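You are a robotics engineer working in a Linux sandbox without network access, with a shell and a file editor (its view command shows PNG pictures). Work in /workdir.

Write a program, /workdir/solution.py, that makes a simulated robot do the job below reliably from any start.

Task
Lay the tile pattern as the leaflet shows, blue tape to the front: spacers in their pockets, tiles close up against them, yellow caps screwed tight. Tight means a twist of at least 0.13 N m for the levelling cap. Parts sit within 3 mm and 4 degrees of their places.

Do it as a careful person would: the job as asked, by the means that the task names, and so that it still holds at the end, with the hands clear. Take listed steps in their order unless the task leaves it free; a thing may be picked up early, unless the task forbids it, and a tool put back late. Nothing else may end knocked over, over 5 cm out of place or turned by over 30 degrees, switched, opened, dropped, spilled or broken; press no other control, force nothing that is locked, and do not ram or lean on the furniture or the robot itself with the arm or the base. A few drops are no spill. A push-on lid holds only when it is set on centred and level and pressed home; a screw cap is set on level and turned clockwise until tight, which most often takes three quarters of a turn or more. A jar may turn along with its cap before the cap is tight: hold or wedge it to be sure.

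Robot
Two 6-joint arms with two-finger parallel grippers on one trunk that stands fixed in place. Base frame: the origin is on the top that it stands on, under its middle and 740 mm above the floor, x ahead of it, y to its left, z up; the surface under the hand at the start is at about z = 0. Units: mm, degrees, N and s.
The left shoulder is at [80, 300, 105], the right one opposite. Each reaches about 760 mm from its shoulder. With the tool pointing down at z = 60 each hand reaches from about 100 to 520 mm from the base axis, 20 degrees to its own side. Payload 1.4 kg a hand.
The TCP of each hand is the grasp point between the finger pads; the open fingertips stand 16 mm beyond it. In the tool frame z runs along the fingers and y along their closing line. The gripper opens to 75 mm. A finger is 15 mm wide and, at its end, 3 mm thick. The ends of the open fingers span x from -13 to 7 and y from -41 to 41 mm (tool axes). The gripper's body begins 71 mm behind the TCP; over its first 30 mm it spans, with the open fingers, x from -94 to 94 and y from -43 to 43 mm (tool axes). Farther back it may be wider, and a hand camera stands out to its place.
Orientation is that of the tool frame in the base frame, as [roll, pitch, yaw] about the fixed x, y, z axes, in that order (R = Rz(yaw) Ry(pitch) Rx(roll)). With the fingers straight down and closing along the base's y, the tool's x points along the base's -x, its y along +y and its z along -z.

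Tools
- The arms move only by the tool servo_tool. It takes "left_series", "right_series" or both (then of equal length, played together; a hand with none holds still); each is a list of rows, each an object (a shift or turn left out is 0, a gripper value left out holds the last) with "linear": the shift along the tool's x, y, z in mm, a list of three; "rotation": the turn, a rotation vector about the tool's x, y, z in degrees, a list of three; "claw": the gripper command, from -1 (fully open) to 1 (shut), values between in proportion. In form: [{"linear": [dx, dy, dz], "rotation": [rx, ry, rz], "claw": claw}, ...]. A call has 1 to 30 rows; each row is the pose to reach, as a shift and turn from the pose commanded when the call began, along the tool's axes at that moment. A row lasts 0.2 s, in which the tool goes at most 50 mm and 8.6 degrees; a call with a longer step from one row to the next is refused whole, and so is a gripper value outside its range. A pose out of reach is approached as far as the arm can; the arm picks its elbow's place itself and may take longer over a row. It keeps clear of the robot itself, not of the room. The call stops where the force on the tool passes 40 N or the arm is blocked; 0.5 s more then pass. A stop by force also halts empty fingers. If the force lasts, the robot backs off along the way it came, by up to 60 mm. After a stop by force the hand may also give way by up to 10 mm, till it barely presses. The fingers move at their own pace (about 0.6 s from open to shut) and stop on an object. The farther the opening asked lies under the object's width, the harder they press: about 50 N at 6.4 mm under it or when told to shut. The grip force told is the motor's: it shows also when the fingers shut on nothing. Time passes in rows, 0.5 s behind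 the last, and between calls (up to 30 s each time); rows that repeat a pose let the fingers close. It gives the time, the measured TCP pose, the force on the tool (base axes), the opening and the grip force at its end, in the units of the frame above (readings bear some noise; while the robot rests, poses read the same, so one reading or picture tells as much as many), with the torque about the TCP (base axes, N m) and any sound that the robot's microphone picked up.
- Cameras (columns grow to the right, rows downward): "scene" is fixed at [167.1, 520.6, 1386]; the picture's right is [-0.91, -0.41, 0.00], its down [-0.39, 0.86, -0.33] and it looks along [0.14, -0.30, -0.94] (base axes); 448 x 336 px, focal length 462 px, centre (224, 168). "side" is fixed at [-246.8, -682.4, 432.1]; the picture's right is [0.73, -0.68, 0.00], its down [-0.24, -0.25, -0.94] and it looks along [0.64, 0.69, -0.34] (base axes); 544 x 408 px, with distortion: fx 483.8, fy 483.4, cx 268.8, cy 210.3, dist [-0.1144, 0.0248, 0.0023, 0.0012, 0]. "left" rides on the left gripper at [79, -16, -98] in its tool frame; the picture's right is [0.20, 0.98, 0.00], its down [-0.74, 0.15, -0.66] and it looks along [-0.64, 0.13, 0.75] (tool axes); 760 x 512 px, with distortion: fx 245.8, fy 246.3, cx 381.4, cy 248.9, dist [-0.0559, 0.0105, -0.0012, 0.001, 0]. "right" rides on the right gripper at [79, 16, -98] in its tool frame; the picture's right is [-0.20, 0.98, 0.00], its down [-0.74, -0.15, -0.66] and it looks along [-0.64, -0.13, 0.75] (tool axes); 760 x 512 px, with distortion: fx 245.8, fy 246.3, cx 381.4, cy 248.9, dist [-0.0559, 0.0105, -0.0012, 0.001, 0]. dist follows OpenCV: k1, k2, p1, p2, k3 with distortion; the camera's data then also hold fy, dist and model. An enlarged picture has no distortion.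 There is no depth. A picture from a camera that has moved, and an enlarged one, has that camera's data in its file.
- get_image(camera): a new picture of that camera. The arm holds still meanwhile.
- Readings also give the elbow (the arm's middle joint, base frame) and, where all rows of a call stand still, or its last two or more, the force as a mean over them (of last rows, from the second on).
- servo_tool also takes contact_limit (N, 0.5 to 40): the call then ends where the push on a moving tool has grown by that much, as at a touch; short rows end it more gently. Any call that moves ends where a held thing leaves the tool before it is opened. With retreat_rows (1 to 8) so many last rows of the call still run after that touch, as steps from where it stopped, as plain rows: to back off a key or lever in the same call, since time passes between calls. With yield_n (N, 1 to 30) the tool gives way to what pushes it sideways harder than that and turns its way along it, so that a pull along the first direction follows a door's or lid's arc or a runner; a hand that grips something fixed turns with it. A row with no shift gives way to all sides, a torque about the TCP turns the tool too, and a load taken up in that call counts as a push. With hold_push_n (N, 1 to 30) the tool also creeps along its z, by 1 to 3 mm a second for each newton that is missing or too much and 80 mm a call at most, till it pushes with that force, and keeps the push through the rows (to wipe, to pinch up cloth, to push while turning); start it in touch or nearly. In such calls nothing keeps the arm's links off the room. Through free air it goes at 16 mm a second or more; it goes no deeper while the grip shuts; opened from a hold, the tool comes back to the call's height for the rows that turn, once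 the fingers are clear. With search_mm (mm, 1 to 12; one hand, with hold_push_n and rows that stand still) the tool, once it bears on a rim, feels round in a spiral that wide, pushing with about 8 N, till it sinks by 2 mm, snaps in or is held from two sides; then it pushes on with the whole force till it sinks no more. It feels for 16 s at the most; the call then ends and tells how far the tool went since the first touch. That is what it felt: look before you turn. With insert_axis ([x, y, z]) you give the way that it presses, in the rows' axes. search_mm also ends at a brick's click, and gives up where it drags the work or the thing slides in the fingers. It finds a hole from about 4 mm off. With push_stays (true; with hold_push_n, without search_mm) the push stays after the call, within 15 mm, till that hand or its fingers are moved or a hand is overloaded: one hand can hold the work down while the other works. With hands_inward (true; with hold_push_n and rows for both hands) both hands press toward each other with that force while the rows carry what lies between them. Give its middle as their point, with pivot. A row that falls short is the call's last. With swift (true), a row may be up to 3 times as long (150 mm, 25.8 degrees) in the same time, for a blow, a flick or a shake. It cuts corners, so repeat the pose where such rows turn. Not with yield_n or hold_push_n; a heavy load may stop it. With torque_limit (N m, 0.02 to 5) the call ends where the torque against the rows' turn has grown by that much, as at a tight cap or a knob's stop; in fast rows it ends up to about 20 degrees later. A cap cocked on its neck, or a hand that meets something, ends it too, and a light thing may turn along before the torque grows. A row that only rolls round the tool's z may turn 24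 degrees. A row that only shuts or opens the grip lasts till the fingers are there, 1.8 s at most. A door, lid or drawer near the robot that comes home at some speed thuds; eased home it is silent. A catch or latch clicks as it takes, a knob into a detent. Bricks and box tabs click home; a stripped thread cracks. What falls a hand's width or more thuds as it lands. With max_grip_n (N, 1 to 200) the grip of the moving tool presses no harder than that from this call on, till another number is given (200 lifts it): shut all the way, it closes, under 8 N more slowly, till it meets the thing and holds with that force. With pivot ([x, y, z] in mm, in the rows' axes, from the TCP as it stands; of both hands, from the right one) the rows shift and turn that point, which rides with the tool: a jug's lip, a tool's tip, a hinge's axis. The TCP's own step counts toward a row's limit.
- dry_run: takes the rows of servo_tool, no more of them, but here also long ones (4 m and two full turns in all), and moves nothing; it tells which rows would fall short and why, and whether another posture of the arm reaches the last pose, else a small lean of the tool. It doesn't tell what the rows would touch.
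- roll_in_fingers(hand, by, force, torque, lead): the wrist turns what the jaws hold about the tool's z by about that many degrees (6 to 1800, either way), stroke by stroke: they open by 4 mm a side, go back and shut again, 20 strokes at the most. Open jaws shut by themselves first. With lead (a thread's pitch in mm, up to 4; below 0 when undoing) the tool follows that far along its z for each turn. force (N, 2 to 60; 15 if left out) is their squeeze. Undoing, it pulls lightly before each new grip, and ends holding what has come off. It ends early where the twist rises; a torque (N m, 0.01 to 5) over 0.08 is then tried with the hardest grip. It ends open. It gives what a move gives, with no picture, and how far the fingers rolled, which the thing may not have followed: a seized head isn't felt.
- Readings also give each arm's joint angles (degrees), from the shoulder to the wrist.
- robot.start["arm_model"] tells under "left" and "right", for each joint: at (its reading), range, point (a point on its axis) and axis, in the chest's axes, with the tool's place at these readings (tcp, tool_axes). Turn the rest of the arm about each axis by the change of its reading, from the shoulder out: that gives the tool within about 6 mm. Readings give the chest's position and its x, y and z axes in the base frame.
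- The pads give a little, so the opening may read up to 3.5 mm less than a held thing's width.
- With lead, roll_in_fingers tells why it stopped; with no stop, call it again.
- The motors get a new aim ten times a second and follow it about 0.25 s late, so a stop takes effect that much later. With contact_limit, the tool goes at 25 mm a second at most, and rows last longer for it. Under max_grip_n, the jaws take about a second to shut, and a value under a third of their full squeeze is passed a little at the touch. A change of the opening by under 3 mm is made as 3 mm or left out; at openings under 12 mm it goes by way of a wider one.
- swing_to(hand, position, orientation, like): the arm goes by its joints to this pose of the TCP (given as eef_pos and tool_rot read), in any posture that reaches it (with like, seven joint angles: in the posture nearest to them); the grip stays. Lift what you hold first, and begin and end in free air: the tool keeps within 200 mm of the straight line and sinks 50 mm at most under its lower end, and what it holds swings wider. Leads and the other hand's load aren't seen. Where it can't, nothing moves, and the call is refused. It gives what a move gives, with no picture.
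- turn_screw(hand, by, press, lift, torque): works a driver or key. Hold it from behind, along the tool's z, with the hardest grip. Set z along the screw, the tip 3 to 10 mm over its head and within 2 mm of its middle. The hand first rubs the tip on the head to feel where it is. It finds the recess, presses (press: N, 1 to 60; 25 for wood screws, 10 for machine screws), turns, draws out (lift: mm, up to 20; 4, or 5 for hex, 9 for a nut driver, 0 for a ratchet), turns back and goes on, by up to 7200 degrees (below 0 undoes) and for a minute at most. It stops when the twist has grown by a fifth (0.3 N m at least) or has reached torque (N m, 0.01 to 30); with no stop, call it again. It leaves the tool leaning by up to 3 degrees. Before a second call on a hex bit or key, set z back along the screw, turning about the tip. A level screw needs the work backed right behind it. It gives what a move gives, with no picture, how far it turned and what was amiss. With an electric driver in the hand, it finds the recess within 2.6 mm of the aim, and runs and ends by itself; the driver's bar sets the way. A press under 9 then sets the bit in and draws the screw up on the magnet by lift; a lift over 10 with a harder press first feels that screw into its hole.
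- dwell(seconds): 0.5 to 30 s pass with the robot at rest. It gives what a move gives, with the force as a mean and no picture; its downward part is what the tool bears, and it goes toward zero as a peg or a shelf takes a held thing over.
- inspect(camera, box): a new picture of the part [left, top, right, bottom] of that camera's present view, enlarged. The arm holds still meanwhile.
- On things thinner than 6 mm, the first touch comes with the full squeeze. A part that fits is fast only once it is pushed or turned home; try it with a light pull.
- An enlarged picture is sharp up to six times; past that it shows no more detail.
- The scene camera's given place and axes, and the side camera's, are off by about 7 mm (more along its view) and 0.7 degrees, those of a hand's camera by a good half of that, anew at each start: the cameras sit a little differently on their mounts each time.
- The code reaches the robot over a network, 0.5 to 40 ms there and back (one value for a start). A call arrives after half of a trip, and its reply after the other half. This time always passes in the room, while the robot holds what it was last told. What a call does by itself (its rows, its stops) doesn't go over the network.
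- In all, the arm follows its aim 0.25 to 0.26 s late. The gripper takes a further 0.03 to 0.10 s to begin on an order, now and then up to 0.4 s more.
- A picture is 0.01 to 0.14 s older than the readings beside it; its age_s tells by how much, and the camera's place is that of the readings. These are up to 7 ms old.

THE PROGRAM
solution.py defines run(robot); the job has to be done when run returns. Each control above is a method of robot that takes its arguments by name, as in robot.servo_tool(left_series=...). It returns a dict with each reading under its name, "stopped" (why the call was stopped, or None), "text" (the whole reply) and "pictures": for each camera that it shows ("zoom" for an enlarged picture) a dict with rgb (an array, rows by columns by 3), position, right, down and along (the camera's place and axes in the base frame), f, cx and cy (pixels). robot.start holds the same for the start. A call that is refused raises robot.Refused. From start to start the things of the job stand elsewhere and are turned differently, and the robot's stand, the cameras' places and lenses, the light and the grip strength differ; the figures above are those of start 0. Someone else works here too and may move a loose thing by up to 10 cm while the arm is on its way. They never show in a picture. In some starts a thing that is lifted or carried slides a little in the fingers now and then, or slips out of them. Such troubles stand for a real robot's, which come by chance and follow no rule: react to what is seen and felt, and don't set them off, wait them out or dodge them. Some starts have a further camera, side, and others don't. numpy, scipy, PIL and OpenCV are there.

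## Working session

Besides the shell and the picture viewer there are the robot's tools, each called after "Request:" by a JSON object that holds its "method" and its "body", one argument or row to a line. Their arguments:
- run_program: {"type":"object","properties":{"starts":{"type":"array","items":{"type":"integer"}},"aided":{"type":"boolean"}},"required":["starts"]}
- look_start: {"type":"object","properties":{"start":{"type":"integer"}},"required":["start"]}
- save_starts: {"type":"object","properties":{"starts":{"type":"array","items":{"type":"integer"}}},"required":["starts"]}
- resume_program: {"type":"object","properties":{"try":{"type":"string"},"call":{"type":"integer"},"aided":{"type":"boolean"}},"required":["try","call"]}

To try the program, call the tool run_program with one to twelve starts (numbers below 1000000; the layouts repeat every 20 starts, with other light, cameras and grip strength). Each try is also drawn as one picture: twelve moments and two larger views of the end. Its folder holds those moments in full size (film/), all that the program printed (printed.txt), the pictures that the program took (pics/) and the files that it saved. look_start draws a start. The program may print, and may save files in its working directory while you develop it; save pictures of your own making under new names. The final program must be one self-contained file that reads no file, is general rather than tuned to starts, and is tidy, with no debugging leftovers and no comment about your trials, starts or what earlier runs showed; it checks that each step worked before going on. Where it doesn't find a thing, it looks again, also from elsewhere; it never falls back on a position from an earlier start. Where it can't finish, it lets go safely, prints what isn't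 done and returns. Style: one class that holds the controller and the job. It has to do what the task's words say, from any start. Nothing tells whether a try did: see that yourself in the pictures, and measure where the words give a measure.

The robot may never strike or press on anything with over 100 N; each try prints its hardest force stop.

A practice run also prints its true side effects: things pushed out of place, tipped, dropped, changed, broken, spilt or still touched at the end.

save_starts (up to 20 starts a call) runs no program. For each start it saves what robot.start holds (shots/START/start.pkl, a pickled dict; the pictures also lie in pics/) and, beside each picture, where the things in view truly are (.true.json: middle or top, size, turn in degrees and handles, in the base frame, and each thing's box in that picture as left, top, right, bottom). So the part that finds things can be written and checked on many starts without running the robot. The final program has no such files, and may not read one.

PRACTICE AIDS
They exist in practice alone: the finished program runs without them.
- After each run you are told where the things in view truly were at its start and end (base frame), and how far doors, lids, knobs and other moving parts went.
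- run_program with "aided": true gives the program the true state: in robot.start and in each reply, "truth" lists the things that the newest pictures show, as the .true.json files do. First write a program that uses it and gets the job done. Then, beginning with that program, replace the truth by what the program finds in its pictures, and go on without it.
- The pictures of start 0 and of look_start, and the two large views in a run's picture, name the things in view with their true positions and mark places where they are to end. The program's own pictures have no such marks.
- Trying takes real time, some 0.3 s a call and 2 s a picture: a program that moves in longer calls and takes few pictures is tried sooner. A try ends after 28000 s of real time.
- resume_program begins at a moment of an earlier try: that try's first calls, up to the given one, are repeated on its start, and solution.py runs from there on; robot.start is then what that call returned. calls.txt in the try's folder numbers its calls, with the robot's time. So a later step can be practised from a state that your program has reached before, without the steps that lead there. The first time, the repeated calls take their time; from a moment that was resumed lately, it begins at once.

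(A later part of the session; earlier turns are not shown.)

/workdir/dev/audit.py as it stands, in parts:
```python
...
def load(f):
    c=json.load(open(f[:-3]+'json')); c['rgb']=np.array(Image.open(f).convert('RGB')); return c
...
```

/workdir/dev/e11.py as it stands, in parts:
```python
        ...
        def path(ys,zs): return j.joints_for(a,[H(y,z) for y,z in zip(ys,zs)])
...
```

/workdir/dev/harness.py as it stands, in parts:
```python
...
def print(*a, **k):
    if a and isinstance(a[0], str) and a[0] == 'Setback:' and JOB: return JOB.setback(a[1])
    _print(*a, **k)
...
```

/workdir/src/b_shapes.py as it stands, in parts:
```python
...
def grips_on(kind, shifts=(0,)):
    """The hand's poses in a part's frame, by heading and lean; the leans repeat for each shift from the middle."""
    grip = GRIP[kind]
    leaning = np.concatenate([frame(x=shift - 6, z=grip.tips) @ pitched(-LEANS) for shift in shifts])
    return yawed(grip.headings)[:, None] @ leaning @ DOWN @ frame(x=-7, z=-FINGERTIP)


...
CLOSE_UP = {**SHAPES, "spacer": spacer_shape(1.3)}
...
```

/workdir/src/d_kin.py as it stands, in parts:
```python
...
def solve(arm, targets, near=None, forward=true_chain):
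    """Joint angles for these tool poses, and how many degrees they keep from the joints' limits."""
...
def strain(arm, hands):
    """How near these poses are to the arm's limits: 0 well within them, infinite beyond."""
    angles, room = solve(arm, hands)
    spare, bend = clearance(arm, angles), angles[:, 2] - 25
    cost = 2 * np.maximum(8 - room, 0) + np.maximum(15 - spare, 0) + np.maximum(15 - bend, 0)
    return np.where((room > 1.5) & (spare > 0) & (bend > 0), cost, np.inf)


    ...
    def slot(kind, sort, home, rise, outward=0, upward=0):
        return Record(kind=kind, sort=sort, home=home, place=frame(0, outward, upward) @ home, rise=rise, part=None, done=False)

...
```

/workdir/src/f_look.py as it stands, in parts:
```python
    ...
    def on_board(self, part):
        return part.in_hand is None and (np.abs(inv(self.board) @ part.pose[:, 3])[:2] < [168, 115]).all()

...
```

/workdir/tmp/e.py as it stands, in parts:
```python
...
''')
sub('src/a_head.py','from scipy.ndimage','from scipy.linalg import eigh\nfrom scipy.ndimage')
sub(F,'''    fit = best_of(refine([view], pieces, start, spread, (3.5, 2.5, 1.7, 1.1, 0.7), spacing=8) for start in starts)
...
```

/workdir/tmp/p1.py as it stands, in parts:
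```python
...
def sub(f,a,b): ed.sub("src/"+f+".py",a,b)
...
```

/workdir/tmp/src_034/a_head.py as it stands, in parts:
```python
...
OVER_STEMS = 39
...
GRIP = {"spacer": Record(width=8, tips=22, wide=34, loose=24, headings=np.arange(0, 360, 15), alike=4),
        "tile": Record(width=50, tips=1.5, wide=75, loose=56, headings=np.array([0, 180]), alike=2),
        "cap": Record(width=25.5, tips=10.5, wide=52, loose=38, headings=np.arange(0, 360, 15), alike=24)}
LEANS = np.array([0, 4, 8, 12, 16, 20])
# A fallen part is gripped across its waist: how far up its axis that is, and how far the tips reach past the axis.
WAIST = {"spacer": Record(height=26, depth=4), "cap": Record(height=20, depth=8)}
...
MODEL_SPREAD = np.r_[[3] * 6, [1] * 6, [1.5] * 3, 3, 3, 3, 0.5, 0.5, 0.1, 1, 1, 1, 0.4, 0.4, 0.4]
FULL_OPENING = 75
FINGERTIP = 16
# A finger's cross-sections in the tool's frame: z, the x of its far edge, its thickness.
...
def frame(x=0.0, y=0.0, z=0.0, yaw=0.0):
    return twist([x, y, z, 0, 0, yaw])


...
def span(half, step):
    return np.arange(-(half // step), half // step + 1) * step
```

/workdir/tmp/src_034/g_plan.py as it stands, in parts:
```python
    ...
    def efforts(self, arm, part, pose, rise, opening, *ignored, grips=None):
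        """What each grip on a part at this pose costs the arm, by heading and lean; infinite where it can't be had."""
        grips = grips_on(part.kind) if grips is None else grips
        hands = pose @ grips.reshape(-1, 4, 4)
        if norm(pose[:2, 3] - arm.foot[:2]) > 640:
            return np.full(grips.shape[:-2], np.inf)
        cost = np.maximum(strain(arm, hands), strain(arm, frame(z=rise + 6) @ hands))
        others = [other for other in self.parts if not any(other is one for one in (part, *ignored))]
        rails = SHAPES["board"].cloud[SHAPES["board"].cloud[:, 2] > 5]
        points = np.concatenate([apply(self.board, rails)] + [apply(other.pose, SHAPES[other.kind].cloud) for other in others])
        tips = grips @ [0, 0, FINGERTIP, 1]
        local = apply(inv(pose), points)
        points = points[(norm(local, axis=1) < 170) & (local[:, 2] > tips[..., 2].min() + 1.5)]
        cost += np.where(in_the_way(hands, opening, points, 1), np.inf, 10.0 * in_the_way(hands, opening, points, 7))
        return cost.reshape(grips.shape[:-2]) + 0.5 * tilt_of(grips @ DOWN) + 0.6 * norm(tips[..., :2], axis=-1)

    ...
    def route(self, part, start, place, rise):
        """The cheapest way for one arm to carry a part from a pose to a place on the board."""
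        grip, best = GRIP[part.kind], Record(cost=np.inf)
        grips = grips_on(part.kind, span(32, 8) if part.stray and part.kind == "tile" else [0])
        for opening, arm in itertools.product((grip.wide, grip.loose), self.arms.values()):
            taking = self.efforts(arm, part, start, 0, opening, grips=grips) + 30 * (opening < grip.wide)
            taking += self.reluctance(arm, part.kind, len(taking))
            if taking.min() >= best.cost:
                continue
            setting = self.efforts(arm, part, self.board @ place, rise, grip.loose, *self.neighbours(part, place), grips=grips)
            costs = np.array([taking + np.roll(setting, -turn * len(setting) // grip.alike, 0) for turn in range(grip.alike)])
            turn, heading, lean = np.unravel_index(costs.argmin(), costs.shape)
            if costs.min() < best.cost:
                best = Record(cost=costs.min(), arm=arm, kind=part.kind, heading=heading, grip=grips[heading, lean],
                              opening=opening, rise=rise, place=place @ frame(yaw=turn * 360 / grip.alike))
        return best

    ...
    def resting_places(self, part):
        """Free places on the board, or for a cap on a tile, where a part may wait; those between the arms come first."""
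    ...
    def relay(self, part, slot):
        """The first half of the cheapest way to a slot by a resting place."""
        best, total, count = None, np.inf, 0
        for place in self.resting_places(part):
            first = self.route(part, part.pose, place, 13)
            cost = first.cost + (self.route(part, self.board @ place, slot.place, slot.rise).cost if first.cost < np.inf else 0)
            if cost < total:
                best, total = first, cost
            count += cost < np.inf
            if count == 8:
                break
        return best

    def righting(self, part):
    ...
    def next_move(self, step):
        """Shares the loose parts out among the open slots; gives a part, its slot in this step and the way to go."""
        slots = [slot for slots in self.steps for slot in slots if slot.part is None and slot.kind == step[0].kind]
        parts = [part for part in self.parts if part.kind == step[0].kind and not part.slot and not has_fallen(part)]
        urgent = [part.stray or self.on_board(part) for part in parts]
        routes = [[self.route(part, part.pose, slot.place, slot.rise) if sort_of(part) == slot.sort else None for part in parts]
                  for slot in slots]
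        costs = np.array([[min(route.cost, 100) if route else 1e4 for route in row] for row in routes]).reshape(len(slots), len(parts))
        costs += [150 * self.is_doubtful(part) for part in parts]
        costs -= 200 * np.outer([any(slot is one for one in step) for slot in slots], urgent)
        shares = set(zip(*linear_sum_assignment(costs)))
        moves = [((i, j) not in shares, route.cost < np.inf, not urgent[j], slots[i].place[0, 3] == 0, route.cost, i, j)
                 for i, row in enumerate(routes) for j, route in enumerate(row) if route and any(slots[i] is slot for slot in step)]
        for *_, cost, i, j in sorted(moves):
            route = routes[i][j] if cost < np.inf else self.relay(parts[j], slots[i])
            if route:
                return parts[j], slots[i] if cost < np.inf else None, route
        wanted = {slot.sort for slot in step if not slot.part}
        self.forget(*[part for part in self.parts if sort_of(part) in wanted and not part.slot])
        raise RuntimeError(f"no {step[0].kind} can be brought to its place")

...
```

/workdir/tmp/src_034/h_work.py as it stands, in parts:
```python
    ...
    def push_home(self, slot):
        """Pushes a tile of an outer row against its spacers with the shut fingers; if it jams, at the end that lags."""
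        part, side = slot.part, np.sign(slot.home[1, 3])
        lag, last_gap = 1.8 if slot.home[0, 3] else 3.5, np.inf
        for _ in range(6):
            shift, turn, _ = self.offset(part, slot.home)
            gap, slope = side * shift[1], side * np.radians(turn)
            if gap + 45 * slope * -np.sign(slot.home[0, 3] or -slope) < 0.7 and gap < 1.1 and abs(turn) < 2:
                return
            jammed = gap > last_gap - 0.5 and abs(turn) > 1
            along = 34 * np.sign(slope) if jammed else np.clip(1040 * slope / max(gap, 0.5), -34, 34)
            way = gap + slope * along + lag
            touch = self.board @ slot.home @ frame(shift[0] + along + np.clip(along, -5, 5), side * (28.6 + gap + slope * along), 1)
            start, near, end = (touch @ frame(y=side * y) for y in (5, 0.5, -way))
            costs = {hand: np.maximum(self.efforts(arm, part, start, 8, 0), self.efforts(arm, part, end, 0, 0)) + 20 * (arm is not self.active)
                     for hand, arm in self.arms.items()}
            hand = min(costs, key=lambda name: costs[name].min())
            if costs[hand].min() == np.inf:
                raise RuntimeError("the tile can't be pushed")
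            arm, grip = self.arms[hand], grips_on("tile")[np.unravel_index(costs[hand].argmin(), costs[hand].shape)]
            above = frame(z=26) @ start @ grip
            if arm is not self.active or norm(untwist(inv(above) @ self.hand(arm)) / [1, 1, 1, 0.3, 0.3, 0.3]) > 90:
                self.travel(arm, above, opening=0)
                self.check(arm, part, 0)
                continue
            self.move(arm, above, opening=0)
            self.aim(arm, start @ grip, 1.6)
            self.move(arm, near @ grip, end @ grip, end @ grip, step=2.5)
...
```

```bash
cd /workdir; cat > tmp/edit2.py <<'EOF'
import sys; sys.path.insert(0,'dev'); import ed
ed.sub('src/g_plan.py','''        cost = np.maximum(strain(arm, hands), strain(arm, frame(z=rise + 6) @ hands))
''','''        cost = np.maximum(strain(arm, hands), strain(arm, frame(z=rise + 6) @ hands))
        cost += 2 * np.clip(36 - solve(arm, frame(z=OVER_STEMS) @ hands)[0][:, 2], 0, 22)
''')
ed.sub('src/g_plan.py','''        """The cheapest way for one arm to carry a part from a pose to a place on the board."""
        grip, best = GRIP[part.kind], Record(cost=np.inf)
        grips = grips_on(part.kind, span(32, 8) if part.stray and part.kind == "tile" else [0])
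''','''        """The cheapest way for one arm to carry a part from a pose to a place on the board."""
        grip, best = GRIP[part.kind], Record(cost=np.inf)
        grips = grips_on(part.kind, span(32, 8) if part.kind == "tile" else [0])
''')
ed.sub('src/g_plan.py','''        """The first half of the cheapest way to a slot by a resting place."""
        best, total, count = None, np.inf, 0
        for place in self.resting_places(part):
            first = self.route(part, part.pose, place, 13)
            cost = first.cost + (self.route(part, self.board @ place, slot.place, slot.rise).cost if first.cost < np.inf else 0)
            if cost < total:
                best, total = first, cost
            count += cost < np.inf
            if count == 8:
                break
        return best
''','''        """The first half of the cheapest way to a slot by a resting place, with the cost of both halves."""
        best, count = Record(cost=np.inf), 0
        for place in self.resting_places(part):
            first = self.route(part, part.pose, place, 13)
            if first.cost < np.inf:
                first.cost += self.route(part, self.board @ place, slot.place, slot.rise).cost
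            best = first if first.cost < best.cost else best
            count += first.cost < np.inf
            if count == 8:
                break
        return best
''')
ed.sub('src/g_plan.py','''        moves = [((i, j) not in shares, route.cost < np.inf, not urgent[j],''','''        moves = [((i, j) not in shares, route.cost < AWKWARD or urgent[j] and route.cost < np.inf, not urgent[j],''')
ed.sub('src/g_plan.py','''            route = routes[i][j] if cost < np.inf else self.relay(parts[j], slots[i])
            if route:
                return parts[j], slots[i] if cost < np.inf else None, route
''','''            if cost == np.inf or cost > AWKWARD and not self.on_board(parts[j]):
                relay = self.relay(parts[j], slots[i])
                if relay.cost + 15 < cost:
                    return parts[j], None, relay
            if cost < np.inf:
                return parts[j], slots[i], routes[i][j]
''')
ed.sub('src/a_head.py','''# A fallen part is''','''AWKWARD = 25
# A fallen part is''')
ed.sub('src/h_work.py','''        lag, last_gap = 1.8 if slot.home[0, 3] else 3.5, np.inf
''','''        lag, last_gap, farthest = 1.8 if slot.home[0, 3] else 3.5, np.inf, 34
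''')
ed.sub('src/h_work.py','''            along = 34 * np.sign(slope) if jammed else np.clip(1040 * slope / max(gap, 0.5), -34, 34)
''','''            along = farthest * np.sign(slope) if jammed else np.clip(1040 * slope / max(gap, 0.5), -farthest, farthest)
''')
ed.sub('src/h_work.py','''                raise RuntimeError("the tile can't be pushed")
''','''                farthest = abs(along) / 3
                continue
''')
EOF
python3 tmp/edit2.py; export OMP_NUM_THREADS=1 OPENBLAS_NUM_THREADS=1
python3 dev/plan2.py 0 0 1 2 3 4 5 6 7 8 9 > tmp/pa.txt & python3 dev/plan2.py 0 10 11 12 13 14 15 16 17 18 19 > tmp/pb.txt; wait; cat tmp/pa.txt tmp/pb.txt
```

```text
0 [370.  40.] -89 sR6*(104,89) | | | | kR4*(61,86) | relays 2 25s
1 [344. -53.] 85 | | gL19(127,33) | gL19(65,32) | | relays 1 19s
2 [370.  40.] -89 sR6*(105,91) | | | | kR4*(49,72) | relays 2 25s
3 [357. 119.] -89 sR6*(52,73) sR4*(101,64) | | cR15(100,39) | gR13(121,38) | kR4*(136,64) kR4*(110,63) | relays 4 42s
4 [320.  90.] -89 sR6*(117,102) | | | | kR4*(133,96) | relays 2 29s
5 [370.  40.] -89 sR6*(105,91) | | | | kR4*(85,71) | relays 2 24s
6 [370.  40.] -89 sR6*(121,89) | | | | kR4*(61,87) | relays 2 26s
7 [370.  40.] -89 sR6*(122,91) | | rL7(120,39) | | kR4*(94,74) | relays 2 26s
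8 [320.  90.] -89 sR6*(97,100) | | | | kR5*(132,95) | relays 2 31s
9 [320. -60.] -89 | | rL15(137,36) | | | relays 1 19s
10 [370. -10.] -89 | | | | | relays 1 20s
11 [296.  46.] -6 | | | | | relays 0 17s
12 [298. 108.] -3 sR6*(117,80) | cR24(116,52) | | | kR4*(118,73) | relays 2 31s
13 [289. -45.] 9 | | | | | relays 0 14s
14 [370.  40.] -89 sR6*(105,91) | | | | kR4*(85,71) | relays 2 25s
15 [370.  90.] -89 sR6*(116,92) sR4*(106,79) | | cR12(98,36) | gR9(120,38) | kR4*(124,85) kR4*(107,70) | relays 4 38s
16 [340.  33.] 96 | | cR15(102,40) | | | relays 0 15s
17 [320. -60.] -89 | | rL15(136,35) | | | relays 1 20s
18 [370.  40.] -89 sR6*(133,74) | | | | kR4*(85,71) | relays 2 26s
19 [320.  40.] -89 | | | | | relays 0 17s
```

```bash
cd /workdir; cat > tmp/edit3.py <<'EOF'
import sys; sys.path.insert(0,'dev'); import ed
ed.sub('src/a_head.py','AWKWARD = 25','AWKWARD = 125')
EOF
python3 tmp/edit3.py; export OMP_NUM_THREADS=1 OPENBLAS_NUM_THREADS=1
python3 dev/plan2.py 0 0 1 2 3 4 5 6 7 8 9 > tmp/pa.txt & python3 dev/plan2.py 0 10 11 12 13 14 15 16 17 18 19 > tmp/pb.txt; wait; cat tmp/pa.txt tmp/pb.txt
```

```text
0 [370.  40.] -89 sR33(75,43) | | | | kR77(70,30) | relays 0 16s
1 [344. -53.] 85 | | gL19(127,33) | gL19(65,32) | | relays 1 17s
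2 [370.  40.] -89 | | | | kR47(72,35) | relays 0 15s
3 [357. 119.] -89 sR6*(52,73) sR4*(101,64) | | cR15(100,39) | gR13(121,38) | kR4*(136,64) kR4*(110,63) | relays 4 40s
4 [320.  90.] -89 sR48(122,28) | | | | kR4*(133,96) | relays 1 24s
5 [370.  40.] -89 sR27(118,45) | | | | kR58(98,33) | relays 0 17s
6 [370.  40.] -89 sR32(131,43) | | | | kR74(70,31) | relays 0 18s
7 [370.  40.] -89 sR33(131,43) | | rL7(120,39) | | kR78(99,31) | relays 0 18s
8 [320.  90.] -89 sR71(110,34) | | | | kR5*(132,95) | relays 1 25s
9 [320. -60.] -89 | rL47(119,33) | rL15(137,36) | | | relays 0 14s
10 [370. -10.] -89 | rL34(107,35) | | | | relays 0 14s
11 [296.  46.] -6 | | | | | relays 0 16s
12 [298. 108.] -3 sR36(94,42) | cR24(116,52) | | | kR75(133,29) | relays 0 19s
13 [289. -45.] 9 | | | | | relays 0 13s
14 [370.  40.] -89 sR25(75,46) | | | | kR53(98,34) | relays 0 17s
15 [370.  90.] -89 sR6*(106,92) sR49(121,40) | | cR12(98,36) | gR9(120,38) | kR4*(124,85) kR4*(107,70) | relays 3 33s
16 [340.  33.] 96 | | cR15(102,40) | | | relays 0 15s
17 [320. -60.] -89 | rL51(118,31) | rL15(136,35) | | | relays 0 14s
18 [370.  40.] -89 sR27(118,45) | | | | kR57(98,34) | relays 0 17s
19 [320.  40.] -89 | | | | | relays 0 17s
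```

View /workdir/start0/pics/000_left.png

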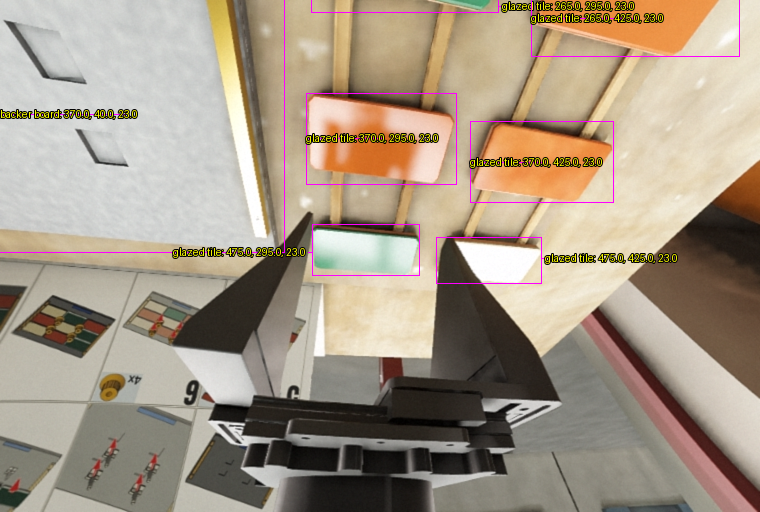

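```bash
cd /workdir; cat > tmp/edit3.py <<'EOF'
import sys; sys.path.insert(0,'dev'); import ed
ed.sub('src/a_head.py','''AWKWARD = 125
''','')
ed.sub('src/a_head.py','''FULL_OPENING = 75
''','''# A way that costs the arm more than this is so near its limits that the part had better go by a resting place.
AWKWARD = 40
FULL_OPENING = 75
''')
EOF
python3 tmp/edit3.py; export OMP_NUM_THREADS=1 OPENBLAS_NUM_THREADS=1
python3 dev/plan3.py src 0 25 > tmp/pa.txt & python3 dev/plan3.py src 25 50 > tmp/pb.txt; wait; cat tmp/pa.txt tmp/pb.txt | cut -c1-300
```

```text
0 kit [355.   9.] board [355.   9.] -90 models [17 12]  | relays 0 low 0 16s
1 kit [383.  79.] board [403.  71.] 81 models [ 9 10] rL53(100,24) FAIL tile [('cream', [383.0, -176.0])] slots [('cream', [104.0, -54.0])] | relays 2 low 2 33s
2 kit [320. -10.] board [326.  11.] 171 models [16  5] rL8(115,33) | relays 0 low 1 15s
3 kit [320. -60.] board [320. -60.] -90 models [16  1]  | relays 1 low 0 20s
4 kit [370.  40.] board [376.  29.] 83 models [14 18] gL6(74,33) | relays 1 low 1 22s
5 kit [320.  90.] board [293.  80.] 81 models [13 16]  | relays 0 low 0 17s
6 kit [370. -10.] board [399.   2.] -3 models [ 8 10] rL66(106,34) | relays 0 low 1 19s
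7 kit [370.  90.] board [358. 124.] 186 models [18 12] cR38(72,31) | relays 4 low 1 40s
8 kit [320.  90.] board [320.  90.] -90 models [14  6]  | relays 2 low 0 30s
9 kit [370. -10.] board [370. -10.] -90 models [ 8 17] rL17(128,32) | relays 0 low 1 15s
10 kit [320. -60.] board [321. -93.] 7 models [15 19] rL27(117,26) | relays 1 low 1 21s
11 kit [370. -10.] board [349.  29.] 83 models [2 2] rL24(107,31) | relays 0 low 1 16s
12 kit [370.  90.] board [361.  66.] 172 models [12  5]  | relays 2 low 0 29s
13 kit [370.  90.] board [345. 130.] 80 models [17 17]  | relays 5 low 0 48s
14 kit [370. -10.] board [370. -10.] -90 models [ 3 16]  | relays 0 low 0 16s
15 kit [370.  90.] board [374.  58.] 177 models [18 13]  | relays 2 low 0 30s
16 kit [365.  -3.] board [388.  29.] 186 models [10 11] gR23(129,32)[FAIL push -39 at [-104.   54.]] rL13(105,32) | relays 1 low 2 20s
17 kit [320. -60.] board [303. -70.] 182 models [14 16]  | relays 0 low 0 14s
18 kit [320.  40.] board [348.  46.] 92 models [17  7] gL45*(137,82) | relays 1 low 0 22s
19 kit [320.  90.] board [309. 110.] 181 models [11  8] gR17(132,33) | relays 2 low 1 29s
20 kit [321. -15.] board [297.  28.] 179 models [17  5]  | relays 0 low 0 14s
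21 kit [320.  40.] board [328.  83.] -98 models [ 6 15]  | relays 2 low 0 25s
22 kit [375. -62.] board [375. -62.] -90 models [15  7]  | relays 2 low 0 20s
23 kit [308.  49.] board [308.  49.] -90 models [ 0 13]  | relays 0 low 0 17s
24 kit [370. -10.] board [370. -10.] -90 models [7 6]  | relays 0 low 0 13s
25 kit [370. -60.] board [340. -88.] 6 models [10  3] rL10(106,31) | relays 1 low 1 19s
26 kit [376. -41.] board [376. -41.] -90 models [17  9] rL22(126,32) | relays 1 low 1 22s
27 kit [315.  16.] board [315.  16.] -90 models [ 0 13]  | relays 0 low 0 16s
28 kit [320.  90.] board [293.  75.] 9 models [13 17]  | relays 0 low 0 19s
29 kit [370.  40.] board [348.  -3.] -2 models [18  1] cR9(73,33) | relays 0 low 1 17s
30 kit [373.   7.] board [373.   7.] -90 models [2 4]  | relays 0 low 0 16s
31 kit [320. -60.] board [320. -60.] -90 models [10 18]  | relays 1 low 0 19s
32 kit [370.  40.] board [381.  83.] 183 models [17  3] gL22(97,41)[FAIL push -39 at [-104.   54.]] | relays 4 low 0 39s
33 kit [320.  40.] board [325.  27.] 181 models [17  8] gL59*(137,87) | relays 1 low 0 22s
34 kit [320.  90.] board [320.  90.] -90 models [1 0]  | relays 2 low 0 31s
35 kit [370. -10.] board [370. -10.] -90 models [2 6] rL17(126,33) | relays 0 low 1 15s
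36 kit [320. -10.] board [331.  -9.] 188 models [7 3]  | relays 0 low 0 15s
37 kit [376.  29.] board [376.  29.] -90 models [ 3 14]  | relays 0 low 0 16s
38 kit [320. -60.] board [320. -60.] -90 models [4 9]  | relays 1 low 0 20s
39 kit [314.  45.] board [314.  45.] -90 models [19 10]  | relays 0 low 0 18s
40 kit [320.  40.] board [331.  78.] 87 models [11 14] cR37(117,29) | relays 2 low 1 28s
41 kit [380. 111.] board [380. 120.] -88 models [13 19]  | relays 4 low 0 48s
42 kit [370. -10.] board [370. -10.] -90 models [ 1 15]  | relays 0 low 0 15s
43 kit [330. -55.] board [345. -76.] -1 models [10 13]  | relays 1 low 0 20s
44 kit [370. -10.] board [370. -10.] -90 models [13  2]  | relays 0 low 0 14s
45 kit [370.  40.] board [370.  40.] -90 models [18 11]  | relays 1 low 0 20s
46 kit [320. -60.] board [320. -60.] -90 models [10 18]  | relays 1 low 0 18s
47 kit [370.  90.] board [398.  74.] 187 models [ 1 14] gL41(59,32)[FAIL push -39 at [-104.   54.]][FAIL push 0 at [-104.   54.]] | relays 4 low 1 41s
48 kit [320.  40.] board [320.  40.] -90 models [2 7]  | relays 0 low 0 17s
49 kit [370.  40.] board [370.  40.] -90 models [0 7]  | relays 1 low 0 20s
```

```bash
cd /workdir; export OMP_NUM_THREADS=1 OPENBLAS_NUM_THREADS=1
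python3 dev/plan3.py src 1 2 v > tmp/pa.txt & python3 dev/plan3.py tmp/src_034 1 2 v > tmp/pb.txt; wait; cat tmp/pa.txt tmp/pb.txt | cut -c1-300
```

```text
spacer [ 503. -271.] right 6 [-110.   80.] RELAY el 37 85 tips [ 1.  1. 22.]
spacer [ 263. -271.] right 4 [-55.  80.] RELAY el 120 66 tips [ 1.  1. 22.]
spacer [306. -25.] left 3 [ 52. -27.]  el 49 55 tips [-1. -1. 22.]
spacer [315.  29.] left 1 [52. 27.]  el 68 78 tips [-1. -1. 22.]
spacer [ 416. -273.] right 3 [-52.  27.]  el 90 64 tips [-1. -1. 22.]
spacer [ 343. -271.] right 5 [-52. -27.]  el 99 51 tips [-0.  1. 22.]
red [383. 334.] left 3 [104.   0.]  el 105 85 tips [1. 0. 2.]
green [ 278. -176.] right 7 [-104.    0.]  el 118 59 tips [-1.  0.  2.]
cream [ 488. -176.] right 21 [0. 0.]  el 66 45 tips [-1.  0.  4.]
green [278. 334.] left 3 [-104.   59.]  el 126 56 tips [-1.  0.  2.]
cream [488. 464.] left 1 [104.  59.]  el 63 102 tips [1. 0. 2.]
red [278. 464.] left 1 [ 0. 59.]  el 110 84 tips [-1.  0.  2.]
red [383. 464.] left 53 [-104.  -59.]  el 100 24 tips [15. -0.  4.]
green [488. 334.] left 1 [  0. -59.]  el 71 53 tips [1. 0. 2.]
1 kit [383.  79.] board [403.  71.] 81 models [ 9 10] rL53(100,24) FAIL tile [('cream', [383.0, -176.0])] slots [('cream', [104.0, -54.0])] | relays 2 low 2 32s
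spacer [ 416. -273.] right 3 [-110.   80.] RELAY el 89 85 tips [ 1.  1. 22.]
spacer [306. -25.] left 3 [ 52. -27.]  el 49 55 tips [-1. -1. 22.]
spacer [ 343. -271.] right 3 [-52.  27.]  el 99 66 tips [ 0.  1. 22.]
spacer [ 263. -271.] right 5 [-52. -27.]  el 118 51 tips [-0.  1. 22.]
spacer [ 503. -271.] right 30 [52. 27.]  el 67 32 tips [-1.  0. 24.]
red [383. 334.] left 3 [104.   0.]  el 105 85 tips [1. 0. 2.]
green [ 278. -176.] right 7 [-104.    0.]  el 118 59 tips [-1.  0.  2.]
cream [ 488. -176.] right 21 [0. 0.]  el 66 45 tips [-1.  0.  4.]
green [278. 334.] left 3 [-104.   59.]  el 126 56 tips [-1.  0.  2.]
cream [488. 464.] left 1 [104.  59.]  el 63 102 tips [1. 0. 2.]
red [278. 464.] left 1 [ 0. 59.]  el 110 84 tips [-1.  0.  2.]
cream [ 383. -176.] right 26 [-45. -80.] RELAY el 101 18 tips [-1.  0.  4.]
cream [475.  13.] left 36 [104. -59.]  el 29 56 tips [-1.  0.  2.]
red [383. 464.] left 29 [-104.  -59.]  el 98 3 tips [-1.  0.  4.]
green [488. 334.] left 1 [  0. -59.]  el 71 53 tips [1. 0. 2.]
cap [ 343. -333.] right 3 [-104.   54.] RELAY el 104 79 tips [ 1.  1. 10.]
cap [ 503. -333.] right 1 [-104.    0.] RELAY el 39 68 tips [ 1.  1. 10.]
cap [333. -23.] left 3 [52. 27.]  el 67 92 tips [-1.  1. 10.]
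cap [386. -32.] left 1 [ 52. -27.]  el 53 66 tips [-0.  1. 10.]
cap [ 263. -333.] right 4 [-52.  27.]  el 123 63 tips [-1.  1. 10.]
cap [ 442. -324.] right 17 [-52. -27.]  el 86 38 tips [-1. -0. 12.]
1 kit [383.  79.] board [403.  71.] 81 models [ 9 10] sR29(67,32) cR25*(101,18) cL36(29,56) rL29(98,3) | relays 4 low 6 19s
```

```bash
cd /workdir; cat > tmp/edit3.py <<'EOF'
import sys; sys.path.insert(0,'dev'); import ed
ed.sub('src/g_plan.py','''route.cost < AWKWARD or urgent[j] and route.cost < np.inf, not urgent[j], slots[i].place[0, 3] == 0, route.cost, i, j)
                 for i, row''','''route.cost < np.inf, not urgent[j], route.cost < AWKWARD, slots[i].place[0, 3] == 0,
                  route.cost, i, j)
                 for i, row''')
EOF
python3 tmp/edit3.py; sed -n '/def next_move/,/def stroke_for/p' src/g_plan.py; export OMP_NUM_THREADS=1 OPENBLAS_NUM_THREADS=1
(python3 dev/plan3.py src 1 2;  python3 dev/plan3.py src 50 72) > tmp/pa.txt & python3 dev/plan3.py src 75 98 > tmp/pb.txt; wait; cat tmp/pa.txt tmp/pb.txt | cut -c1-300
```

```text
    def next_move(self, step):
        """Shares the loose parts out among the open slots; gives a part, its slot in this step and the way to go."""
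        slots = [slot for slots in self.steps for slot in slots if slot.part is None and slot.kind == step[0].kind]
        parts = [part for part in self.parts if part.kind == step[0].kind and not part.slot and not has_fallen(part)]
        urgent = [part.stray or self.on_board(part) for part in parts]
        routes = [[self.route(part, part.pose, slot.place, slot.rise) if sort_of(part) == slot.sort else None for part in parts]
                  for slot in slots]
        costs = np.array([[min(route.cost, 100) if route else 1e4 for route in row] for row in routes]).reshape(len(slots), len(parts))
        costs += [150 * self.is_doubtful(part) for part in parts]
        costs -= 200 * np.outer([any(slot is one for one in step) for slot in slots], urgent)
        shares = set(zip(*linear_sum_assignment(costs)))
        moves = [((i, j) not in shares, route.cost < np.inf, not urgent[j], route.cost < AWKWARD, slots[i].place[0, 3] == 0,
                  route.cost, i, j)
                 for i, row in enumerate(routes) for j, route in enumerate(row) if route and any(slots[i] is slot for slot in step)]
        for *_, cost, i, j in sorted(moves):
            if cost == np.inf or cost > AWKWARD and not self.on_board(parts[j]):
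                relay = self.relay(parts[j], slots[i])
                if relay.cost + 15 < cost:
                    return parts[j], None, relay
            if cost < np.inf:
                return parts[j], slots[i], routes[i][j]
        wanted = {slot.sort for slot in step if not slot.part}
        self.forget(*[part for part in self.parts if sort_of(part) in wanted and not part.slot])
        raise RuntimeError(f"no {step[0].kind} can be brought to its place")

    def stroke_for(self, slot):
1 kit [383.  79.] board [403.  71.] 81 models [ 9 10] cR69*(101,30) rL53(100,24) | relays 5 low 3 36s
50 kit [370.  90.] board [370.  90.] -90 models [15 15]  | relays 4 low 0 33s
51 kit [370. -10.] board [387. -35.] 5 models [ 7 18]  | relays 1 low 0 22s
52 kit [320.  40.] board [323.  82.] 170 models [19 12]  | relays 0 low 0 18s
53 kit [370.  40.] board [370.  40.] -90 models [15  0]  | relays 1 low 0 19s
54 kit [322.  15.] board [322.  15.] -90 models [6 4]  | relays 0 low 0 15s
55 kit [370.  90.] board [370. 113.] 99 models [19 16] cR45*(72,31) | relays 6 low 2 49s
56 kit [320. -60.] board [320. -60.] -90 models [ 7 14]  | relays 1 low 0 20s
57 kit [370. -10.] board [364. -41.] 5 models [ 1 13]  | relays 1 low 0 21s
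58 kit [370.  90.] board [391.  58.] -7 models [10  6]  | relays 2 low 0 30s
59 kit [366.  71.] board [337. 114.] 189 models [15 11]  | relays 2 low 0 28s
60 kit [335. -38.] board [335. -38.] -90 models [3 6]  | relays 0 low 0 13s
61 kit [370.  90.] board [370.  90.] -90 models [8 7]  | relays 4 low 0 36s
62 kit [370.  40.] board [382.  78.] -83 models [ 8 12] cR18(106,38)[push e13] | relays 2 low 1 26s
63 kit [370.  90.] board [370.  90.] -90 models [ 9 11]  | relays 4 low 0 34s
64 kit [365.  62.] board [394.  73.] 171 models [10 18] gL34(39,37)[FAIL push -39 at [-104.   54.]] | relays 3 low 0 30s
65 kit [370.  40.] board [397.  49.] -99 models [3 0]  | relays 2 low 1 24s
66 kit [324.  38.] board [324.  38.] -90 models [18 18]  | relays 0 low 0 15s
67 kit [370. -60.] board [376. -66.] 177 models [15  8] rR22(91,38)[FAIL push -39 at [-104.  -54.]] | relays 3 low 0 23s
68 kit [370.  90.] board [370.  90.] -90 models [9 9]  | relays 4 low 0 32s
69 kit [370.  40.] board [370.  40.] -90 models [ 1 11]  | relays 1 low 0 18s
70 kit [320.  40.] board [320.  40.] -90 models [12  7]  | relays 0 low 0 14s
71 kit [320.  40.] board [320.  40.] -90 models [19  5]  | relays 0 low 0 16s
75 kit [320. -60.] board [320. -60.] -90 models [13  4]  | relays 1 low 0 17s
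76 kit [320.  90.] board [320.  90.] -90 models [11 16]  | relays 2 low 0 24s
77 kit [370.  40.] board [359.  30.] -8 models [ 1 15] cL11(69,32) cR14(72,33) | relays 0 low 2 14s
78 kit [320.  90.] board [320.  90.] -90 models [14  8]  | relays 2 low 0 27s
79 kit [370. -60.] board [345. -94.] -93 models [ 2 18]  | relays 2 low 0 21s
80 kit [323. -55.] board [331. -30.] -97 models [18 14]  | relays 0 low 0 14s
81 kit [320. -60.] board [320. -60.] -90 models [1 8]  | relays 1 low 0 19s
82 kit [370.  90.] board [370.  90.] -90 models [14 19]  | relays 4 low 0 38s
83 kit [370. -60.] board [361. -83.] -92 models [14  6]  | relays 2 low 0 23s
84 kit [320.  90.] board [320.  90.] -90 models [13 14]  | relays 2 low 0 31s
85 kit [370. -10.] board [370. -10.] -90 models [14  0]  | relays 0 low 0 15s
86 kit [320. -60.] board [312. -34.] -97 models [19 12]  | relays 0 low 0 14s
87 kit [320.  90.] board [320.  90.] -90 models [12 11]  | relays 2 low 0 30s
88 kit [370.  40.] board [370.  40.] -90 models [10  4]  | relays 1 low 0 20s
89 kit [320.  90.] board [322. 126.] -87 models [17 11] cR9(108,32) | relays 4 low 1 38s
90 kit [320.  40.] board [332.   6.] 7 models [13  7]  | relays 0 low 0 15s
91 kit [320.  90.] board [340. 126.] 188 models [14  5]  | relays 4 low 0 39s
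92 kit [370. -60.] board [342. -28.] -10 models [ 8 12]  | relays 0 low 0 13s
93 kit [370.  40.] board [380.   0.] -1 models [19 19] cR16(69,33) | relays 0 low 1 16s
94 kit [370.  90.] board [360.  69.] 98 models [0 4] cR23(103,33) | relays 2 low 1 24s
95 kit [320.  90.] board [315.  88.] -84 models [ 8 10]  | relays 1 low 0 21s
96 kit [370.  40.] board [370.  40.] -90 models [16 14]  | relays 1 low 0 18s
97 kit [320. -10.] board [320. -10.] -90 models [ 2 13]  | relays 0 low 0 13s
```

```bash
cd /workdir; cat > tmp/edit3.py <<'EOF'
import re
f='/workdir/src/g_plan.py'; s=open(f).read()
a=s.index("        costs -= 200 * np.outer("); b=s.index("        wanted = {slot.sort for slot in step")
s=s[:a]+'''        costs -= 200 * np.outer(due, urgent)
        shares = set(zip(*linear_sum_assignment(costs)))

        def rank(move):
            """Hard moves come first, while there is room on the board; a row's middle tile comes last."""
            i, j = move
            cost = routes[i][j].cost
            return move not in shares, cost < np.inf, not urgent[j], cost < AWKWARD, slots[i].place[0, 3] == 0, cost

        for i, j in sorted([(i, j) for i, j in np.ndindex(costs.shape) if due[i] and routes[i][j]], key=rank):
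            direct = routes[i][j]
            if direct.cost == np.inf or direct.cost > AWKWARD and not self.on_board(parts[j]):
                relay = self.relay(parts[j], slots[i])
                if relay.cost + 15 < direct.cost:
                    return parts[j], None, relay
            if direct.cost < np.inf:
                return parts[j], slots[i], direct
'''+s[b:]
s=s.replace('''        urgent = [part.stray or''','''        due = [any(slot is one for one in step) for slot in slots]
        urgent = [part.stray or''')
open(f,'w').write(s)
EOF
python3 tmp/edit3.py; sed -n '/def next_move/,/def stroke_for/p' src/g_plan.py; cat dev/mock.py; export OMP_NUM_THREADS=1 OPENBLAS_NUM_THREADS=1; python3 dev/plan3.py src 1 3; ls runs | tail -30
```

```text
    def next_move(self, step):
        """Shares the loose parts out among the open slots; gives a part, its slot in this step and the way to go."""
        slots = [slot for slots in self.steps for slot in slots if slot.part is None and slot.kind == step[0].kind]
        parts = [part for part in self.parts if part.kind == step[0].kind and not part.slot and not has_fallen(part)]
        due = [any(slot is one for one in step) for slot in slots]
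        urgent = [part.stray or self.on_board(part) for part in parts]
        routes = [[self.route(part, part.pose, slot.place, slot.rise) if sort_of(part) == slot.sort else None for part in parts]
                  for slot in slots]
        costs = np.array([[min(route.cost, 100) if route else 1e4 for route in row] for row in routes]).reshape(len(slots), len(parts))
        costs += [150 * self.is_doubtful(part) for part in parts]
        costs -= 200 * np.outer(due, urgent)
        shares = set(zip(*linear_sum_assignment(costs)))

        def rank(move):
            """Hard moves come first, while there is room on the board; a row's middle tile comes last."""
            i, j = move
            cost = routes[i][j].cost
            return move not in shares, cost < np.inf, not urgent[j], cost < AWKWARD, slots[i].place[0, 3] == 0, cost

        for i, j in sorted([(i, j) for i, j in np.ndindex(costs.shape) if due[i] and routes[i][j]], key=rank):
            direct = routes[i][j]
            if direct.cost == np.inf or direct.cost > AWKWARD and not self.on_board(parts[j]):
                relay = self.relay(parts[j], slots[i])
                if relay.cost + 15 < direct.cost:
                    return parts[j], None, relay
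            if direct.cost < np.inf:
                return parts[j], slots[i], direct
        wanted = {slot.sort for slot in step if not slot.part}
        self.forget(*[part for part in self.parts if sort_of(part) in wanted and not part.slot])
        raise RuntimeError(f"no {step[0].kind} can be brought to its place")

    def stroke_for(self, slot):
# python3 dev/mock.py run call 'code' : runs code on a snapshot with an ideal robot and ideal vision (catches python errors)
import sys,pickle,base64,glob,os
os.chdir('/workdir')
src=''.join(open(f).read() for f in sorted(glob.glob('src/[a-y]_*.py')))+open('dev/harness.py').read()
exec(compile(src,'all','exec')); open('tmp/all.py','w').write(src)
D=pickle.load(open(glob.glob(f'runs/{sys.argv[1]}')[0]+'/log.pkl','rb')); n=int(sys.argv[2]) or max(D['snaps'])
class Mock:
    class Refused(Exception): pass
    def __init__(s): s.start={}; s.t=0
    def bind(s,j):
        s.j=j; s.cmd={h:a.command.copy() for h,a in j.arms.items()}; s.q={h:a.motors.copy() for h,a in j.arms.items()}; s.w={h:75. for h in j.arms}; s.c=dict(s.w); s.sag={h:a.sag.copy() for h,a in j.arms.items()}; j.reply=s.rep()
    def rep(s,**k):
        r=dict(t=s.t,stopped=None,text='',pictures={})
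        for h,a in s.j.arms.items():
            P=chain(a,s.q[h][None])[0][0]; q=np.zeros(7); q[JOINTS]=s.q[h]
            r.update({h+'_eef_pos':P[:3,3],h+'_tool_rot':Rotation.from_matrix(P[:3,:3]).as_euler('xyz',degrees=True),h+'_joint angles':q.round(1),h+'_gripper_width':s.w[h],h+'_ft_force':np.zeros(3),h+'_ft_torque':np.array([0,0,.25*(getattr(s,'grip',0)==40 and s.w[h]<30)]),h+'_grip_force':0})
        r.update(k); return r
    def servo_tool(s,**k):
        s.grip=k.get('max_grip_n',getattr(s,'grip',0))
        for h,a in s.j.arms.items():
            rows=k.get(h+'_series')
            if not rows: continue
            assert 1<=len(rows)<=30
            c0=s.cmd[h]; last=np.eye(4)
            for row in rows:
                T=twist(np.r_[row.get('linear',[0]*3),row.get('rotation',[0]*3)]); d=untwist(inv(last)@T); last=T
                pace=3 if k.get('swift') else 1; assert norm(d[:3])<=50*pace and (norm(d[3:])<=8.6*pace or norm(d[3:5])<1e-6 and norm(d[3:])<=24),d
                s.cmd[h]=c0@T; q,room=solve(a,s.cmd[h][None],s.q[h]+s.sag[h],chain); q=q[0]-s.sag[h]
                s.q[h]=np.clip(s.q[h],q-FRICTION,q+FRICTION); s.t+=.2
                if 'claw' in row: s.c[h]=(1-row['claw'])*37.5
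            tcp=s.j.hand(a)[:3,3]; near=[GRIP[p.kind].width-1.5 for p in sorted(s.j.parts,key=lambda p:-p.pose[2,3]) if p is a.held or norm(p.pose[:2,3]-tcp[:2])<14 and tcp[2]-p.pose[2,3]<HEIGHT[p.kind]+16]
            s.w[h]=max([s.c[h]]+near[:1])
        s.t+=.5; return s.rep()
    def pic(s): return dict(rgb=np.zeros((512,760,3)),f=246,cx=380,cy=256)
    def get_image(s,camera): return s.rep(pictures={camera:s.pic()})
    def inspect(s,camera,box): assert 0<=box[0]<box[2]<=760 and 0<=box[1]<box[3]<=512,box; return s.rep(pictures={'zoom':s.pic()})
    def dwell(s,seconds): s.t+=seconds; return s.rep()
    def roll_in_fingers(s,**k): s.t+=10; return s.rep(text='tight')
def _locate(views,pieces,guess,offsets,grain,spread,blockers=(),**k):
    assert np.asarray(offsets).shape[1]==6 and len(spread)==6
    return Record(pose=guess,offset=np.zeros(6),quality=.8,seen=100,doubt=np.ones(6)*.1,merit=3)
def polish(views,pieces,fit,*a,**k): return fit
def glaze_hues(v,p): return np.array([1,-1.])
m=Mock(); j=start_dev(m,Dev,base64.b64encode(D['snaps'][n]),n); m.bind(j)
if not hasattr(j,'stock_known'):
    j.stock_known=True; j.failed_routes=[]; old=j.steps; j.steps=leaflet_steps()
    for a,b in zip(sum(old,[]),sum(j.steps,[])):
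        if a.part: b.part=a.part; b.done=True; a.part.slot=b
    for a in j.arms.values(): a.fingers_found=True
j.letdowns=getattr(j,'letdowns',[])
for p in j.parts: p.sides=[]
try: exec(sys.argv[3])
finally:
    if len(sys.argv)>4: print(''.join('[%d %.0fs] %s\n' % (e['n'], e['t'], e['text']) for e in LOG if e['kind'] == 'note' and sys.argv[4] in e['text']))
    print('end t %.0f calls %d cpu %.0f'%(m.t,j.robot.n,time.process_time()))
1 kit [383.  79.] board [403.  71.] 81 models [ 9 10] cR69*(101,30) rL53(100,24) | relays 5 low 3 40s
2 kit [320. -10.] board [326.  11.] 171 models [16  5] rL8(115,33) | relays 0 low 1 14s
031_start522
031_start531
031_start538
032_start402
032_start403
032_start408
032_start512
032_start515
032_start516
032_start522
032_start538
033_start516
034_start600
034_start601
034_start602
034_start603
034_start604
034_start605
034_start606
034_start607
034_start608
034_start609
034_start616
034_start618
035_start402
035_start601
035_start602
035_start609
035_start618
036_start19
```

```bash
cd /workdir; export OMP_NUM_THREADS=1 OPENBLAS_NUM_THREADS=1; python3 - <<'EOF'
import pickle
for r in ('035_start602','035_start609'):
    D=pickle.load(open(f'runs/{r}/log.pkl','rb')); print(r,sorted(D['snaps'])[:4])
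EOF
S=$(python3 -c "import pickle;print(min(pickle.load(open('runs/035_start602/log.pkl','rb'))['snaps']))"); timeout 550 python3 dev/mock.py 035_start602 $S '
for step in j.steps: j.do_step(step)
' bring 2>&1 | tail -40
```

```text
035_start602 [61, 76, 92, 116]
035_start609 [66, 80, 94, 108]
[61 0s] bring spacer 410.4 -291.0 right cost 4 lean 0 to 55.0 -80.0 0.0 RELAY
[75 19s] bring spacer 307.9 -14.1 left cost 3 lean 0 to -52.0 27.0 -4.0 
[89 38s] bring spacer 268.5 -307.9 right cost 3 lean 0 to 52.0 -27.0 -4.0 
[103 59s] bring spacer 347.7 -308.0 right cost 4 lean 0 to 52.0 27.0 -4.0 
[117 83s] bring spacer 504.8 -309.5 right cost 20 lean 16 to -52.0 -27.0 -4.0 
[130 102s] bring green 490.3 299.0 left cost 3 lean 0 to -104.0 0.0 0.0 
[146 129s] bring red 384.8 425.6 left cost 21 lean 20 to 104.0 0.0 0.0 
[162 155s] bring cream 488.6 427.9 left cost 8 lean 4 to 0.0 0.0 0.0 
[178 180s] bring green 280.9 295.9 left cost 1 lean 0 to -104.0 59.0 0.0 
[212 227s] bring cream 491.9 -214.4 right cost 6 lean 0 to 104.0 59.0 0.0 
[242 266s] bring red 386.0 297.5 left cost 15 lean 12 to 0.0 59.0 0.0 
[272 305s] bring red 280.9 425.3 left cost 1 lean 0 to -104.0 -59.0 0.0 
[302 341s] bring cream 387.8 -213.6 right cost 3 lean 0 to 104.0 -59.0 0.0 
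[332 380s] bring green 283.4 -213.7 right cost 6 lean 4 to 0.0 -59.0 0.0 
[362 418s] bring cap 506.8 -370.7 right cost 6 lean 0 to 104.1 -54.3 9.0 RELAY
[376 439s] bring cap 333.8 -63.0 left cost 4 lean 0 to -52.0 27.0 19.1 
[435 521s] bring cap 348.1 -370.2 right cost 4 lean 0 to 52.0 -27.0 19.1 
[495 612s] bring cap 268.9 -370.3 right cost 13 lean 12 to 52.0 27.0 19.1 
[564 704s] bring cap 426.8 -370.8 right cost 21 lean 20 to -52.0 -27.0 19.1 

end t 795 calls 624 cpu 28
```

```bash
cd /workdir; cat src/[a-z]_*.py > solution.py; python3 -m py_compile solution.py && python3 -m pyflakes solution.py 2>/dev/null; cp solution.py tmp/solution_037.py; cp -r src tmp/src_037; wc -l solution.py; awk 'length>140' solution.py | wc -l
```

```text
1662 solution.py
3
```

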